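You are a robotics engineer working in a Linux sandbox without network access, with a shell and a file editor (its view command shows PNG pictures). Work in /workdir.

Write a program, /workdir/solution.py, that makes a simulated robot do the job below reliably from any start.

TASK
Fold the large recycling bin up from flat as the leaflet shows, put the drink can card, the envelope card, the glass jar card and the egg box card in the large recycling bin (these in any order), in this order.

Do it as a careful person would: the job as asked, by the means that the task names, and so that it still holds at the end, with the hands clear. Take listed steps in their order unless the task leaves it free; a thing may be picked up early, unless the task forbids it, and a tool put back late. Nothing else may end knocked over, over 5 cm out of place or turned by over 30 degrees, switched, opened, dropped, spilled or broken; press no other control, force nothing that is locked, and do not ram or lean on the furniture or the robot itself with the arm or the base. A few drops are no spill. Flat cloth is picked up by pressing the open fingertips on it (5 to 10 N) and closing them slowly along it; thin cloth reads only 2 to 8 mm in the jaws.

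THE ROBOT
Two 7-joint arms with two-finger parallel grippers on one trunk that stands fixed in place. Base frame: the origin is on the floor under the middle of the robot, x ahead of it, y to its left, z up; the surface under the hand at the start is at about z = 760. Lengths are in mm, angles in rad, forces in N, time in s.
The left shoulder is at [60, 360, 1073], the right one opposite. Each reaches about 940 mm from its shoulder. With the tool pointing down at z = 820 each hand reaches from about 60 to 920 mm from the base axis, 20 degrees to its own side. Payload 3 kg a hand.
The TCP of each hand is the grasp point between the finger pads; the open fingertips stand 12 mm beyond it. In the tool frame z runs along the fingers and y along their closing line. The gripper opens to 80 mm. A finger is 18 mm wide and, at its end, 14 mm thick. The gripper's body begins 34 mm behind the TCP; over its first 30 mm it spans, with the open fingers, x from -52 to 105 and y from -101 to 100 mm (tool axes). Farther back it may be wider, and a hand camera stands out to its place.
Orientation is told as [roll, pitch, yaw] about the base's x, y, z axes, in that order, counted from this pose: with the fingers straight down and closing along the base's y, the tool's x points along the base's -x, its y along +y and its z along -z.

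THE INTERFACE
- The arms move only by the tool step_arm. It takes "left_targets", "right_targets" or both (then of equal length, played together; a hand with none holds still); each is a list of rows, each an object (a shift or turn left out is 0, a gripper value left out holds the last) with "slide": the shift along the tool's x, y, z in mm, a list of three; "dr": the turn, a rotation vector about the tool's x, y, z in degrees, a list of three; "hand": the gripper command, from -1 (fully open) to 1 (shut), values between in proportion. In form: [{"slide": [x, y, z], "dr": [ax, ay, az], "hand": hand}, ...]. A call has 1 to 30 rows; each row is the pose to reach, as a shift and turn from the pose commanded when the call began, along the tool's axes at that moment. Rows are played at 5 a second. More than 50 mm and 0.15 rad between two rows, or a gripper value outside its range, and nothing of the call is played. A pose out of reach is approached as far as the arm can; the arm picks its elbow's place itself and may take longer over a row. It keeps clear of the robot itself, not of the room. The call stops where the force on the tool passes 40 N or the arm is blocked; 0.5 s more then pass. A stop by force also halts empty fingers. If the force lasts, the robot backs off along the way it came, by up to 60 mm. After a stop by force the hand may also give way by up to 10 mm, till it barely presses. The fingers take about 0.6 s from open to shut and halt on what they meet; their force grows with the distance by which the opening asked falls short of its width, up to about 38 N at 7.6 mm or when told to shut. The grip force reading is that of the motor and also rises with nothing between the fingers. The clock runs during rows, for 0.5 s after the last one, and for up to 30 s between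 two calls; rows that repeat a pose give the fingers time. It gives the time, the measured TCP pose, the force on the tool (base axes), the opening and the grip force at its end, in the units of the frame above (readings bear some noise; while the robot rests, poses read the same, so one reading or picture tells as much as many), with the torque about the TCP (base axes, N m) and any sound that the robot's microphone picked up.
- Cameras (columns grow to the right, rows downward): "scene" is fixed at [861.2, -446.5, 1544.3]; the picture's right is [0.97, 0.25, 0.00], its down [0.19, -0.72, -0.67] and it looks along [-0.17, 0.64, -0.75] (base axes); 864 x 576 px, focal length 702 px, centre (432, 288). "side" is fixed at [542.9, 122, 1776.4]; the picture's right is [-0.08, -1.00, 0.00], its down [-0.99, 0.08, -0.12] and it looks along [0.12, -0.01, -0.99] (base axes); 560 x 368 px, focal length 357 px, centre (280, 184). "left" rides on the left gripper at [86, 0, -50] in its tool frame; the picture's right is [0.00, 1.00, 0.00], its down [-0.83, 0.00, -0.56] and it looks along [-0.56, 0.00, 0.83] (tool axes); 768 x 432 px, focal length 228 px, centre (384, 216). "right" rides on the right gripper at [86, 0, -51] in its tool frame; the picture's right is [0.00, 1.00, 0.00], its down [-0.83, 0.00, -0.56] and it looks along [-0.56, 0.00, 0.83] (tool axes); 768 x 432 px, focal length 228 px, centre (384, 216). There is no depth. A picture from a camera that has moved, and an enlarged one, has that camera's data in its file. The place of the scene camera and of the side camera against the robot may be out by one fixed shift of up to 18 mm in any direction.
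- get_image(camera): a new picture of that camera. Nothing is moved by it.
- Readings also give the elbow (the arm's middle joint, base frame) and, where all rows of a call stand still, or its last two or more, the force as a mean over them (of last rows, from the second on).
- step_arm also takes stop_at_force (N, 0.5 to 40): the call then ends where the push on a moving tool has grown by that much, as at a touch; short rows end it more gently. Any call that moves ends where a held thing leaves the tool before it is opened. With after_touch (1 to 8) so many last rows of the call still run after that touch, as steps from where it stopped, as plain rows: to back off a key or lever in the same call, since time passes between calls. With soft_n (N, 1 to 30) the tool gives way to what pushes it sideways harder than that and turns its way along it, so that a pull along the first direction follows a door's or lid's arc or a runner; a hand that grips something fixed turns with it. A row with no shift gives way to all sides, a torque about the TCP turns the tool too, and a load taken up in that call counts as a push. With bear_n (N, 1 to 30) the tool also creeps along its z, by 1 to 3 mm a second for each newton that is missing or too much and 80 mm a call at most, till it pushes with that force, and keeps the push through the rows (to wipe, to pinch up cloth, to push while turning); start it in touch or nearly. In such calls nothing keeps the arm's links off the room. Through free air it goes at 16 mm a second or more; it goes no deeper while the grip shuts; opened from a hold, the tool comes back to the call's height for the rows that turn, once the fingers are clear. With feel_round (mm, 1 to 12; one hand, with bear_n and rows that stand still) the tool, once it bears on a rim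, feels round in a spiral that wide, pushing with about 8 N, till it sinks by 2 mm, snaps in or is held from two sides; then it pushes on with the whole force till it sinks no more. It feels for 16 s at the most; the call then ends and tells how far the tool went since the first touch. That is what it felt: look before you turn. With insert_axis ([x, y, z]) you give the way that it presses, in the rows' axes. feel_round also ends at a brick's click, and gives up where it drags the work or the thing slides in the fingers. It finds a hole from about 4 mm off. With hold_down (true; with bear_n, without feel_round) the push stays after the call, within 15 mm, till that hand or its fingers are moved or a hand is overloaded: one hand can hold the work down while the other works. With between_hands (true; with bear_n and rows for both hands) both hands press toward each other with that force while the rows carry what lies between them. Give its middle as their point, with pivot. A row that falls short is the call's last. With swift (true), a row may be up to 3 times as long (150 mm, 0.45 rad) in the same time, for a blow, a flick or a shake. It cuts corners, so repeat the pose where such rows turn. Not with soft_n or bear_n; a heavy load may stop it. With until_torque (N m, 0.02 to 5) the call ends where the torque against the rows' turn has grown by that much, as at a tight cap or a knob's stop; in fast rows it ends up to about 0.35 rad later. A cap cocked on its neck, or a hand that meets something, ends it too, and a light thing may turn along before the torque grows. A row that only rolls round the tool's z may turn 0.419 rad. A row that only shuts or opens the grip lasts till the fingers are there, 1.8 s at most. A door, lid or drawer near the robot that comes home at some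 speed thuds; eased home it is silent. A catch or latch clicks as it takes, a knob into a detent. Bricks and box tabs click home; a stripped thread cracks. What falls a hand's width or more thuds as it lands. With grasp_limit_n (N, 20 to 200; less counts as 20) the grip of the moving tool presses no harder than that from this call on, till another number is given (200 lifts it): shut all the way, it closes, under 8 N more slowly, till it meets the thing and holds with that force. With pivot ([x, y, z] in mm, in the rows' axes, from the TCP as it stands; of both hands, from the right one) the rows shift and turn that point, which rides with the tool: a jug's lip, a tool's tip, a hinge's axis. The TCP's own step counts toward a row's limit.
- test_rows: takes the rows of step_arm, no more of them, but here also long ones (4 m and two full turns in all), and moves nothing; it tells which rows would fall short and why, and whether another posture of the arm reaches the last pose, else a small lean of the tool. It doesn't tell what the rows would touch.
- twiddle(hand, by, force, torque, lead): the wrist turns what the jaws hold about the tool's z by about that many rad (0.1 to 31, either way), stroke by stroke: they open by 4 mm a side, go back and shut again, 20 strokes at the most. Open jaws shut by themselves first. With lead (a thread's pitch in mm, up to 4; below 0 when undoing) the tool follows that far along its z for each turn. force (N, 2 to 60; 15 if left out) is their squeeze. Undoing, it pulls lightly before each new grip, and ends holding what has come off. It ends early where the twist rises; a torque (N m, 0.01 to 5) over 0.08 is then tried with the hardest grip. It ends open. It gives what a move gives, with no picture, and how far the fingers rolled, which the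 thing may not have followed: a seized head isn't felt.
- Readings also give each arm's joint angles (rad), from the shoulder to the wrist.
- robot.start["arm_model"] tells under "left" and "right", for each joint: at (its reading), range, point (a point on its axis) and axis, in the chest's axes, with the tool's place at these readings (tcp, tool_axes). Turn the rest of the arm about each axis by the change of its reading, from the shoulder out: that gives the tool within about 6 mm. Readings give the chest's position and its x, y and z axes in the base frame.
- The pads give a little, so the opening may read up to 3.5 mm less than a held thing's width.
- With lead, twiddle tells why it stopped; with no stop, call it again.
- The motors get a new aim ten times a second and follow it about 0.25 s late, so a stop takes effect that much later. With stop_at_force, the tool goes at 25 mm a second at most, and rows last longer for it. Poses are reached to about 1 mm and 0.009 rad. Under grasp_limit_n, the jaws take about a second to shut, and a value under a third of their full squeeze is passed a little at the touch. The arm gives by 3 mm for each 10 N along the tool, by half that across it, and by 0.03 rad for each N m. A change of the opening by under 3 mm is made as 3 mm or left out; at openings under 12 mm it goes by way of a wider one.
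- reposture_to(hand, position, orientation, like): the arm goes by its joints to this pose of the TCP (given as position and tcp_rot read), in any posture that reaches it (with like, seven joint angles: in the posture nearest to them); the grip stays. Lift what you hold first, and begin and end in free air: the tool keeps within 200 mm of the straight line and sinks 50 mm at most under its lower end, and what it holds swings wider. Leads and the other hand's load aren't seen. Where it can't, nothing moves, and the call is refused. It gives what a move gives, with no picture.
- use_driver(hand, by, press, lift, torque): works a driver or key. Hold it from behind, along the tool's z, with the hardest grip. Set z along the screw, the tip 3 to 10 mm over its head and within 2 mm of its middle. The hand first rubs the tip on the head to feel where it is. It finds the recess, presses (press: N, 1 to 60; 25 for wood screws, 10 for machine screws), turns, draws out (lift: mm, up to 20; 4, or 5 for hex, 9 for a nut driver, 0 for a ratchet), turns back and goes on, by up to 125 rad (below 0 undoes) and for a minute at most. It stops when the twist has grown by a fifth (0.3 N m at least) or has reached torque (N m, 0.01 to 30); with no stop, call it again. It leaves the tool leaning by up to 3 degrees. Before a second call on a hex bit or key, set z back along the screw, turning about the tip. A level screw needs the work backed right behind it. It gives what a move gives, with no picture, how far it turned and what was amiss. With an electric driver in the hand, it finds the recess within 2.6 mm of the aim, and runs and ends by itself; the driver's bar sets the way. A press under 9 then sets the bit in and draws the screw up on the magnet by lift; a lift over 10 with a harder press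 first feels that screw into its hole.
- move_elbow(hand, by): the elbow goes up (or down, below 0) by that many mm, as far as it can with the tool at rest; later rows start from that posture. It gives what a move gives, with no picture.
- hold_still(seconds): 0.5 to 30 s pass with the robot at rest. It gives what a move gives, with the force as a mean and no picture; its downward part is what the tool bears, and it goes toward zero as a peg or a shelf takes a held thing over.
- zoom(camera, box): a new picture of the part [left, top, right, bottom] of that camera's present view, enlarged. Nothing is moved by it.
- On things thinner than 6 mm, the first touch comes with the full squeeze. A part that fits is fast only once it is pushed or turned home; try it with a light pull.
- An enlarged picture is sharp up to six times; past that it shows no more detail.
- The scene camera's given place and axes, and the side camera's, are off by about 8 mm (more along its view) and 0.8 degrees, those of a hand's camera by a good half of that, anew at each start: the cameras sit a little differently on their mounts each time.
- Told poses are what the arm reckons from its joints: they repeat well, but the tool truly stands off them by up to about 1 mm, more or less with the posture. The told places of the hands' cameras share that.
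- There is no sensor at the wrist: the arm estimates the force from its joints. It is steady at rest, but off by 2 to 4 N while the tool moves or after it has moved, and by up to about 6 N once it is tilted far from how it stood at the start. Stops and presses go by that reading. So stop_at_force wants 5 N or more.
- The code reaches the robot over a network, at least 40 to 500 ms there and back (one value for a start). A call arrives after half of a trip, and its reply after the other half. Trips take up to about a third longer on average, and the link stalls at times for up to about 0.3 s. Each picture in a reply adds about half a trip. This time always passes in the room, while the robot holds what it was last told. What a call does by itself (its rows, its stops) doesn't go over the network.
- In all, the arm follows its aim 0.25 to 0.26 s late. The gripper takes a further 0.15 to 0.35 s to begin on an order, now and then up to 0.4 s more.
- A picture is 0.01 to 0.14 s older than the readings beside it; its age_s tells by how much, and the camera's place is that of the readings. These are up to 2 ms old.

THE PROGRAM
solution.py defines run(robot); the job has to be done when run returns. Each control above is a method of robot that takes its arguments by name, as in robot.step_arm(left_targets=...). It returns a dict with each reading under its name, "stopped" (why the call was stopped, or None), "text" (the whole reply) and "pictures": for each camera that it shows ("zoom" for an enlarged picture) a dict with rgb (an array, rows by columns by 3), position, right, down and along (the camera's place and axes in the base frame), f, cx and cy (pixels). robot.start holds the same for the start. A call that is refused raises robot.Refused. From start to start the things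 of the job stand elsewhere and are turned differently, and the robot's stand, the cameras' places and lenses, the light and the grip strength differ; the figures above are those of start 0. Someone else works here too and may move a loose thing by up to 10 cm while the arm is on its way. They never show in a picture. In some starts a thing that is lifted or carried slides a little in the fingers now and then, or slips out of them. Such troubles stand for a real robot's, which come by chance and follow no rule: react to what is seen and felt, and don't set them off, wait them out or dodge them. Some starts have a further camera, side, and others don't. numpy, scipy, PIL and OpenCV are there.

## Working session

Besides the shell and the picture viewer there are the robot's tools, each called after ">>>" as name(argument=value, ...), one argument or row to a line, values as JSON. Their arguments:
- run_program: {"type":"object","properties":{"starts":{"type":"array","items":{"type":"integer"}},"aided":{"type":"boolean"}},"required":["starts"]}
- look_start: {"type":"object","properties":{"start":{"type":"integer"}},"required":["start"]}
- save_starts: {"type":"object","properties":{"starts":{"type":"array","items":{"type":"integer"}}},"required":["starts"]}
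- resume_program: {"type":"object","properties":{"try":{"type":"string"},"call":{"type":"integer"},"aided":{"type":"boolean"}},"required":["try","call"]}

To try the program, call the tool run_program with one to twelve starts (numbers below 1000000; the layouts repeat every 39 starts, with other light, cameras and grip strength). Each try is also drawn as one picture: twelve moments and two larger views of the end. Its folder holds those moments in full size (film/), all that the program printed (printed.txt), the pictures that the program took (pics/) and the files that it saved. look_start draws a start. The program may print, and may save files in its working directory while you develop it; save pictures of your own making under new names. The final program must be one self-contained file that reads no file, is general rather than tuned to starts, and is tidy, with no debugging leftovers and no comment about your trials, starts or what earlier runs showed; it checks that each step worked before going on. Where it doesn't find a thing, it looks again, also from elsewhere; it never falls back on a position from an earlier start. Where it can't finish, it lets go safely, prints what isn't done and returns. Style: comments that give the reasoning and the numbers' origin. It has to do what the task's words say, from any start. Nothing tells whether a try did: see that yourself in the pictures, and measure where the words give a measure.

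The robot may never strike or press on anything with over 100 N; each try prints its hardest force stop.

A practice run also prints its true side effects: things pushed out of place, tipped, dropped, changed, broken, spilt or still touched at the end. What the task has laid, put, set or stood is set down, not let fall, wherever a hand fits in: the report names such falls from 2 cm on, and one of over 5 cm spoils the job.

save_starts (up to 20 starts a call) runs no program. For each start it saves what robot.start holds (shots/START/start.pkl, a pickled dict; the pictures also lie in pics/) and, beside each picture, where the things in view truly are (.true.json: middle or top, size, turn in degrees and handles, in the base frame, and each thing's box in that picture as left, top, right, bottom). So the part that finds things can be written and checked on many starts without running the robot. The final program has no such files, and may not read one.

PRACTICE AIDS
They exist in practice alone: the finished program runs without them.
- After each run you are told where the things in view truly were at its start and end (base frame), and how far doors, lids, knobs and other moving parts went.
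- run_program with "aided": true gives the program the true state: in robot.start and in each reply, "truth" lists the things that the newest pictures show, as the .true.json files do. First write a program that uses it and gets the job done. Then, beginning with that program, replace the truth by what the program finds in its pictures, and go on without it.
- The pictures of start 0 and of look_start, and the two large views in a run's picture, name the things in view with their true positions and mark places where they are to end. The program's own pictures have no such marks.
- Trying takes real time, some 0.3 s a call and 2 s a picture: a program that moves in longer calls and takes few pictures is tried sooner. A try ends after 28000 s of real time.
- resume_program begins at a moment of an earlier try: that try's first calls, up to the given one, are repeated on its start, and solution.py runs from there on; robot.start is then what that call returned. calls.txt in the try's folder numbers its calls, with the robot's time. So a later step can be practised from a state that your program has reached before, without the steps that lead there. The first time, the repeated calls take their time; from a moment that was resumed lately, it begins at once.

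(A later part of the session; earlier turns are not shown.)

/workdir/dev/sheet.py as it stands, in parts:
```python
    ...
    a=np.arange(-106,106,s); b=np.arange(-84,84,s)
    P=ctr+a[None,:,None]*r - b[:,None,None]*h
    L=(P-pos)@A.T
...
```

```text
truly, parts that move: large recycling bin front wall turns from 90 (shut) to 0 (open) degrees: -0 at the start, -0 to 153.4 on the way, 90.4 at the end; large recycling bin right front ear turns from 90 (shut) to 0 (open) degrees: -0 at the start, -27.5 to 172.1 on the way, 89.4 at the end; large recycling bin left front ear turns from 90 (shut) to 0 (open) degrees: -0 at the start, -27.5 to 172.1 on the way, 89.4 at the end; large recycling bin right outer wall turns from 90 (shut) to 0 (open) degrees: 0 at the start, -0.2 to 90.4 on the way, 89.5 at the end; large recycling bin right wall top turns from 90 (shut) to 0 (open) degrees: -0 at the start, -1 to 103.4 on the way, 90.9 at the end; large recycling bin left outer wall turns from 90 (shut) to 0 (open) degrees: 0 at the start, 0 to 90.4 on the way, 89.5 at the end; large recycling bin right inner wall turns from 90 (shut) to 0 (open) degrees: -0 at the start, -0 to 97.1 on the way, 88.4 at the end; large recycling bin back wall turns from 90 (shut) to 0 (open) degrees: -0 at the start, -0 to 153.7 on the way, 90 at the end

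start 500038: the program ran to its end; ended at 488 s after 239 calls; force stops 0; side effects: none; picture: runs/083_start500038/film.png
truly, at the start (base frame, mm): large recycling bin middle [723.0, 225.0, 761.0], turned -86.0 degrees; drink can card middle [750.0, 8.0, 786.0], turned -156.0 degrees; large recycling bin top [727.0, 226.0, 762.0], turned -86.0 degrees; envelope card middle [666.0, -29.0, 786.0], turned -156.0 degrees; glass jar card middle [752.0, -53.0, 786.0], turned -156.0 degrees; egg box card middle [667.0, -89.0, 786.0], turned -156.0 degrees; sweet wrapper card middle [624.0, -47.0, 786.0], turned -156.0 degrees; glue tube card middle [709.0, -71.0, 786.0], turned -156.0 degrees; card holder middle [698.0, -45.0, 769.0], turned -156.0 degrees; large recycling bin left front ear middle [638.0, 315.0, 761.0], turned to -0.0 degrees (shut 90.0, open 0.0); large recycling bin front wall middle [643.0, 219.0, 761.0], turned to -0.0 degrees (shut 90.0, open 0.0); tea bag card middle [708.0, -10.0, 786.0], turned -156.0 degrees; large recycling bin left outer wall middle [714.0, 330.0, 761.0], turned to 0.0 degrees (shut 90.0, open 0.0); large recycling bin left wall top middle [712.0, 360.0, 761.0], turned to -0.0 degrees (shut 90.0, open 0.0); large recycling bin right front ear middle [652.0, 124.0, 761.0], turned to -0.0 degrees (shut 90.0, open 0.0); large recycling bin left inner wall middle [710.0, 390.0, 761.0], turned to -0.0 degrees (shut 90.0, open 0.0)
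truly, at the end (base frame, mm): large recycling bin middle [595.0, 171.0, 761.0], turned 90.0 degrees; drink can card middle [613.0, 198.0, 763.0], turned 0.0 degrees; large recycling bin top [591.0, 171.0, 762.0], turned 90.0 degrees; envelope card middle [612.0, 146.0, 763.0], turned 0.0 degrees; glass jar card middle [577.0, 199.0, 763.0], turned 0.0 degrees; egg box card middle [576.0, 144.0, 763.0], turned 0.0 degrees; large recycling bin right wall top middle [596.0, 245.0, 818.0], turned to 92.7 degrees (shut 90.0, open 0.0); large recycling bin right back ear middle [567.0, 245.0, 788.0], turned to 89.4 degrees (shut 90.0, open 0.0); large recycling bin right outer wall middle [596.0, 247.0, 790.0], turned to 89.5 degrees (shut 90.0, open 0.0); large recycling bin right inner wall middle [596.0, 242.0, 790.0], turned to 86.6 degrees (shut 90.0, open 0.0)
truly, parts that move: large recycling bin left front ear turns from 90 (shut) to 0 (open) degrees: -0 at the start, -27.5 to 172.1 on the way, 89.4 at the end; large recycling bin front wall turns from 90 (shut) to 0 (open) degrees: -0 at the start, -0 to 153.5 on the way, 90.4 at the end; large recycling bin left outer wall turns from 90 (shut) to 0 (open) degrees: 0 at the start, 0 to 90.4 on the way, 89.5 at the end; large recycling bin left wall top turns from 90 (shut) to 0 (open) degrees: -0 at the start, -0 to 100.6 on the way, 91 at the end; large recycling bin right front ear turns from 90 (shut) to 0 (open) degrees: -0 at the start, -27.5 to 172.1 on the way, 89.4 at the end; large recycling bin left inner wall turns from 90 (shut) to 0 (open) degrees: -0 at the start, -0 to 107.7 on the way, 88.2 at the end; large recycling bin right outer wall turns from 90 (shut) to 0 (open) degrees: -0 at the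 start, -0.1 to 90.4 on the way, 89.5 at the end; large recycling bin left back ear turns from 90 (shut) to 0 (open) degrees: 0 at the start, -29.8 to 172.1 on the way, 89.4 at the end

start 500039: the program ran to its end; ended at 466 s after 250 calls; force stops 0; side effects: none; picture: runs/083_start500039/film.png
truly, at the start (base frame, mm): large recycling bin middle [670.0, 137.0, 761.0], turned -148.0 degrees; drink can card middle [539.0, -198.0, 786.0], turned -13.0 degrees; large recycling bin top [672.0, 133.0, 762.0], turned -148.0 degrees; envelope card middle [629.0, -220.0, 786.0], turned -13.0 degrees; glass jar card middle [575.0, -149.0, 786.0], turned -13.0 degrees; egg box card middle [664.0, -170.0, 786.0], turned -13.0 degrees; tea bag card middle [584.0, -209.0, 786.0], turned -13.0 degrees; sweet wrapper card middle [674.0, -230.0, 786.0], turned -13.0 degrees; glue tube card middle [619.0, -160.0, 786.0], turned -13.0 degrees; card holder middle [613.0, -187.0, 769.0], turned -13.0 degrees; large recycling bin right front ear middle [548.0, 151.0, 761.0], turned to 0.2 degrees (shut 90.0, open 0.0); large recycling bin front wall middle [628.0, 204.0, 761.0], turned to 0.1 degrees (shut 90.0, open 0.0); large recycling bin right outer wall middle [582.0, 81.0, 761.0], turned to 0.7 degrees (shut 90.0, open 0.0); large recycling bin right wall top middle [556.0, 64.0, 761.0], turned to -0.1 degrees (shut 90.0, open 0.0); large recycling bin right inner wall middle [530.0, 48.0, 762.0], turned to -0.1 degrees (shut 90.0, open 0.0); large recycling bin left front ear middle [709.0, 253.0, 762.0], turned to -0.0 degrees (shut 90.0, open 0.0)
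truly, at the end (base frame, mm): large recycling bin middle [556.0, 183.0, 761.0], turned 90.0 degrees; drink can card middle [572.0, 209.0, 763.0], turned 0.0 degrees; large recycling bin top [552.0, 183.0, 762.0], turned 90.0 degrees; envelope card middle [571.0, 156.0, 763.0], turned 0.0 degrees; glass jar card middle [536.0, 210.0, 763.0], turned 0.0 degrees; egg box card middle [535.0, 155.0, 763.0], turned 0.0 degrees; large recycling bin right wall top middle [555.0, 257.0, 818.0], turned to 92.5 degrees (shut 90.0, open 0.0); large recycling bin right back ear middle [526.0, 257.0, 788.0], turned to 89.4 degrees (shut 90.0, open 0.0); large recycling bin right outer wall middle [555.0, 259.0, 790.0], turned to 89.5 degrees (shut 90.0, open 0.0); large recycling bin right inner wall middle [555.0, 254.0, 790.0], turned to 86.7 degrees (shut 90.0, open 0.0); large recycling bin right front ear middle [584.0, 257.0, 788.0], turned to 89.5 degrees (shut 90.0, open 0.0); large recycling bin back wall middle [505.0, 183.0, 790.0], turned to 89.9 degrees (shut 90.0, open 0.0)
truly, parts that move: large recycling bin right front ear turns from 90 (shut) to 0 (open) degrees: 0.2 at the start, -29.9 to 172.1 on the way, 89.5 at the end; large recycling bin front wall turns from 90 (shut) to 0 (open) degrees: 0.1 at the start, 0.1 to 154.2 on the way, 90.5 at the end; large recycling bin right outer wall turns from 90 (shut) to 0 (open) degrees: 0.7 at the start, -0.2 to 90.4 on the way, 89.5 at the end; large recycling bin right wall top turns from 90 (shut) to 0 (open) degrees: -0.1 at the start, -1 to 103.1 on the way, 92.5 at the end; large recycling bin right inner wall turns from 90 (shut) to 0 (open) degrees: -0.1 at the start, -0.1 to 104.8 on the way, 86.7 at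 the end; large recycling bin left front ear turns from 90 (shut) to 0 (open) degrees: -0 at the start, -29.9 to 172.1 on the way, 89.4 at the end; large recycling bin right back ear turns from 90 (shut) to 0 (open) degrees: 0.2 at the start, -34 to 172.1 on the way, 89.4 at the end; large recycling bin back wall turns from 90 (shut) to 0 (open) degrees: 0 at the start, 0 to 155.2 on the way, 89.9 at the end

start 500040: the program ran to its end; ended at 536 s after 267 calls; force stops 0; side effects: none; picture: runs/083_start500040/film.png
truly, at the start (base frame, mm): large recycling bin middle [589.0, 225.0, 762.0], turned -4.0 degrees; drink can card middle [443.0, -205.0, 786.0], turned -12.0 degrees; large recycling bin top [589.0, 229.0, 763.0], turned -4.0 degrees; envelope card middle [533.0, -224.0, 786.0], turned -12.0 degrees; glass jar card middle [477.0, -155.0, 786.0], turned -12.0 degrees; egg box card middle [567.0, -174.0, 786.0], turned -12.0 degrees; large recycling bin front wall middle [584.0, 145.0, 762.0], turned to -0.0 degrees (shut 90.0, open 0.0); large recycling bin left outer wall middle [485.0, 231.0, 761.0], turned to 0.3 degrees (shut 90.0, open 0.0); large recycling bin left front ear middle [489.0, 153.0, 761.0], turned to 0.0 degrees (shut 90.0, open 0.0); large recycling bin back wall middle [594.0, 304.0, 762.0], turned to -0.0 degrees (shut 90.0, open 0.0); sweet wrapper card middle [578.0, -233.0, 786.0], turned -12.0 degrees; large recycling bin left wall top middle [454.0, 233.0, 761.0], turned to 0.1 degrees (shut 90.0, open 0.0); large recycling bin left back ear middle [499.0, 309.0, 761.0], turned to 0.1 degrees (shut 90.0, open 0.0); large recycling bin right outer wall middle [693.0, 218.0, 763.0], turned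 to 0.4 degrees (shut 90.0, open 0.0); large recycling bin left inner wall middle [424.0, 235.0, 761.0], turned to 0.1 degrees (shut 90.0, open 0.0); large recycling bin right front ear middle [680.0, 141.0, 763.0], turned to -0.0 degrees (shut 90.0, open 0.0)
truly, at the end (base frame, mm): large recycling bin middle [513.0, 233.0, 761.0], turned 91.0 degrees; drink can card middle [531.0, 255.0, 763.0], turned 10.0 degrees; large recycling bin top [509.0, 233.0, 762.0], turned 91.0 degrees; envelope card middle [531.0, 207.0, 763.0], turned 1.0 degrees; glass jar card middle [495.0, 260.0, 763.0], turned 0.0 degrees; egg box card middle [495.0, 204.0, 763.0], turned 0.0 degrees; large recycling bin right wall top middle [512.0, 306.0, 818.0], turned to 91.6 degrees (shut 90.0, open 0.0); large recycling bin right back ear middle [484.0, 306.0, 788.0], turned to 89.4 degrees (shut 90.0, open 0.0); large recycling bin right outer wall middle [512.0, 309.0, 790.0], turned to 89.5 degrees (shut 90.0, open 0.0); large recycling bin right inner wall middle [512.0, 304.0, 790.0], turned to 87.7 degrees (shut 90.0, open 0.0); large recycling bin right front ear middle [541.0, 307.0, 788.0], turned to 89.4 degrees (shut 90.0, open 0.0); large recycling bin back wall middle [462.0, 232.0, 790.0], turned to 90.3 degrees (shut 90.0, open 0.0); tea bag card middle [488.0, -215.0, 786.0], turned -12.0 degrees; large recycling bin front wall middle [564.0, 233.0, 790.0], turned to 90.2 degrees (shut 90.0, open 0.0); sweet wrapper card middle [578.0, -234.0, 786.0], turned -12.0 degrees; large recycling bin left wall top middle [514.0, 159.0, 818.0], turned to 90.7 degrees (shut 90.0, open 0.0)
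truly, parts that move: large recycling bin front wall turns from 90 (shut) to 0 (open) degrees: -0 at the start, -0 to 155.1 on the way, 90.2 at the end; large recycling bin left outer wall turns from 90 (shut) to 0 (open) degrees: 0.3 at the start, -0.5 to 90.4 on the way, 89.5 at the end; large recycling bin left front ear turns from 90 (shut) to 0 (open) degrees: 0 at the start, -33.8 to 172.1 on the way, 89.4 at the end; large recycling bin back wall turns from 90 (shut) to 0 (open) degrees: -0 at the start, -0 to 155.7 on the way, 90.3 at the end; large recycling bin left wall top turns from 90 (shut) to 0 (open) degrees: 0.1 at the start, -0.2 to 103.6 on the way, 90.7 at the end; large recycling bin left back ear turns from 90 (shut) to 0 (open) degrees: 0.1 at the start, -36.3 to 172.1 on the way, 89.4 at the end; large recycling bin right outer wall turns from 90 (shut) to 0 (open) degrees: 0.4 at the start, -0.1 to 90.4 on the way, 89.5 at the end; large recycling bin left inner wall turns from 90 (shut) to 0 (open) degrees: 0.1 at the start, -0.1 to 101.3 on the way, 88.6 at the end

start 500041: the program ran to its end; ended at 459 s after 257 calls; force stops 0; side effects: none; picture: runs/083_start500041/film.png
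truly, at the start (base frame, mm): large recycling bin middle [747.0, 343.0, 762.0], turned -46.0 degrees; drink can card middle [672.0, -23.0, 786.0], turned -88.0 degrees; large recycling bin top [750.0, 346.0, 763.0], turned -46.0 degrees; envelope card middle [675.0, -115.0, 786.0], turned -88.0 degrees; glass jar card middle [729.0, -44.0, 786.0], turned -88.0 degrees; egg box card middle [732.0, -136.0, 786.0], turned -88.0 degrees; large recycling bin left front ear middle [625.0, 358.0, 761.0], turned to 0.1 degrees (shut 90.0, open 0.0); sweet wrapper card middle [676.0, -161.0, 786.0], turned -88.0 degrees; large recycling bin left wall top middle [654.0, 441.0, 762.0], turned to 0.0 degrees (shut 90.0, open 0.0); large recycling bin left inner wall middle [633.0, 462.0, 762.0], turned to 0.0 degrees (shut 90.0, open 0.0); large recycling bin left outer wall middle [675.0, 418.0, 762.0], turned to -0.0 degrees (shut 90.0, open 0.0); large recycling bin front wall middle [689.0, 288.0, 762.0], turned to 0.0 degrees (shut 90.0, open 0.0); tea bag card middle [674.0, -69.0, 786.0], turned -88.0 degrees; glue tube card middle [730.0, -90.0, 786.0], turned -88.0 degrees; large recycling bin left back ear middle [737.0, 466.0, 763.0], turned to -0.0 degrees (shut 90.0, open 0.0); card holder middle [702.0, -91.0, 769.0], turned -88.0 degrees
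truly, at the end (base frame, mm): large recycling bin middle [596.0, 170.0, 761.0], turned 90.0 degrees; drink can card middle [613.0, 199.0, 763.0], turned 1.0 degrees; large recycling bin top [592.0, 170.0, 762.0], turned 90.0 degrees; envelope card middle [613.0, 144.0, 763.0], turned 1.0 degrees; glass jar card middle [578.0, 199.0, 763.0], turned 0.0 degrees; egg box card middle [576.0, 143.0, 763.0], turned 0.0 degrees; large recycling bin right wall top middle [595.0, 244.0, 818.0], turned to 90.7 degrees (shut 90.0, open 0.0); large recycling bin right back ear middle [567.0, 244.0, 788.0], turned to 89.4 degrees (shut 90.0, open 0.0); large recycling bin right outer wall middle [595.0, 246.0, 790.0], turned to 89.5 degrees (shut 90.0, open 0.0); large recycling bin right inner wall middle [595.0, 241.0, 790.0], turned to 88.5 degrees (shut 90.0, open 0.0)
truly, parts that move: large recycling bin left front ear turns from 90 (shut) to 0 (open) degrees: 0.1 at the start, -27.5 to 172.1 on the way, 89.4 at the end; large recycling bin left wall top turns from 90 (shut) to 0 (open) degrees: 0 at the start, 0 to 103.4 on the way, 89.8 at the end; large recycling bin left inner wall turns from 90 (shut) to 0 (open) degrees: 0 at the start, 0 to 100.4 on the way, 89.5 at the end; large recycling bin left outer wall turns from 90 (shut) to 0 (open) degrees: -0 at the start, -0 to 90.4 on the way, 89.5 at the end; large recycling bin front wall turns from 90 (shut) to 0 (open) degrees: 0 at the start, 0 to 153.5 on the way, 90.2 at the end; large recycling bin left back ear turns from 90 (shut) to 0 (open) degrees: -0 at the start, -27.5 to 172.1 on the way, 89.4 at the end; large recycling bin back wall turns from 90 (shut) to 0 (open) degrees: 0 at the start, 0 to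 153.7 on the way, 90.1 at the end; large recycling bin right front ear turns from 90 (shut) to 0 (open) degrees: -0 at the start, -27.5 to 172.1 on the way, 89.4 at the end

start 500042: the program ran to its end; ended at 447 s after 228 calls; force stops 0; side effects: none; picture: runs/083_start500042/film.png
truly, at the start (base frame, mm): large recycling bin middle [584.0, 58.0, 761.0], turned -68.0 degrees; drink can card middle [628.0, -173.0, 786.0], turned -103.0 degrees; large recycling bin top [588.0, 59.0, 762.0], turned -68.0 degrees; envelope card middle [608.0, -263.0, 786.0], turned -103.0 degrees; glass jar card middle [678.0, -208.0, 786.0], turned -103.0 degrees; egg box card middle [657.0, -298.0, 786.0], turned -103.0 degrees; large recycling bin left outer wall middle [545.0, 154.0, 761.0], turned to 0.0 degrees (shut 90.0, open 0.0); large recycling bin back wall middle [658.0, 88.0, 761.0], turned to -0.0 degrees (shut 90.0, open 0.0); large recycling bin left back ear middle [620.0, 176.0, 761.0], turned to 0.0 degrees (shut 90.0, open 0.0); large recycling bin left wall top middle [533.0, 183.0, 761.0], turned to -0.0 degrees (shut 90.0, open 0.0); large recycling bin front wall middle [511.0, 27.0, 761.0], turned to -0.0 degrees (shut 90.0, open 0.0); large recycling bin left front ear middle [476.0, 116.0, 761.0], turned to -0.0 degrees (shut 90.0, open 0.0); large recycling bin left inner wall middle [521.0, 211.0, 761.0], turned to -0.0 degrees (shut 90.0, open 0.0); sweet wrapper card middle [597.0, -308.0, 786.0], turned -103.0 degrees; large recycling bin right outer wall middle [624.0, -39.0, 761.0], turned to 0.0 degrees (shut 90.0, open 0.0); large recycling bin right back ear middle [693.0, -1.0, 761.0], turned to -0.0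 degrees (shut 90.0, open 0.0)
truly, at the end (base frame, mm): 
truly, parts that move: large recycling bin left outer wall turns from 90 (shut) to 0 (open) degrees: 0 at the start, -0.1 to 90.2 on the way, 89.5 at the end; large recycling bin back wall turns from 90 (shut) to 0 (open) degrees: -0 at the start, -0 to 153.8 on the way, 89.8 at the end; large recycling bin left back ear turns from 90 (shut) to 0 (open) degrees: 0 at the start, -27.8 to 172.1 on the way, 89.4 at the end; large recycling bin left wall top turns from 90 (shut) to 0 (open) degrees: -0 at the start, -0 to 102 on the way, 91.5 at the end; large recycling bin front wall turns from 90 (shut) to 0 (open) degrees: -0 at the start, -0 to 154.7 on the way, 90.2 at the end; large recycling bin left front ear turns from 90 (shut) to 0 (open) degrees: -0 at the start, -32.3 to 172.1 on the way, 89.4 at the end; large recycling bin left inner wall turns from 90 (shut) to 0 (open) degrees: -0 at the start, -0 to 96.3 on the way, 87.8 at the end; large recycling bin right outer wall turns from 90 (shut) to 0 (open) degrees: 0 at the start, -0.1 to 90.4 on the way, 89.5 at the end
```

```bash
cd /workdir; sed -i 's/ - b\[:,None,None\]\*h/ + b[:,None,None]*h*-1/; s/a\[None,:,None\]\*r/a[None,:,None]*-r/' dev/sheet.py; python3 dev/sheet.py 083 >/dev/null; wc -c runs/083_*/printed.txt
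```

```text
0 runs/083_start500031/printed.txt
0 runs/083_start500032/printed.txt
0 runs/083_start500033/printed.txt
0 runs/083_start500034/printed.txt
0 runs/083_start500035/printed.txt
0 runs/083_start500036/printed.txt
0 runs/083_start500037/printed.txt
0 runs/083_start500038/printed.txt
0 runs/083_start500039/printed.txt
0 runs/083_start500040/printed.txt
0 runs/083_start500041/printed.txt
0 runs/083_start500042/printed.txt
0 total
```

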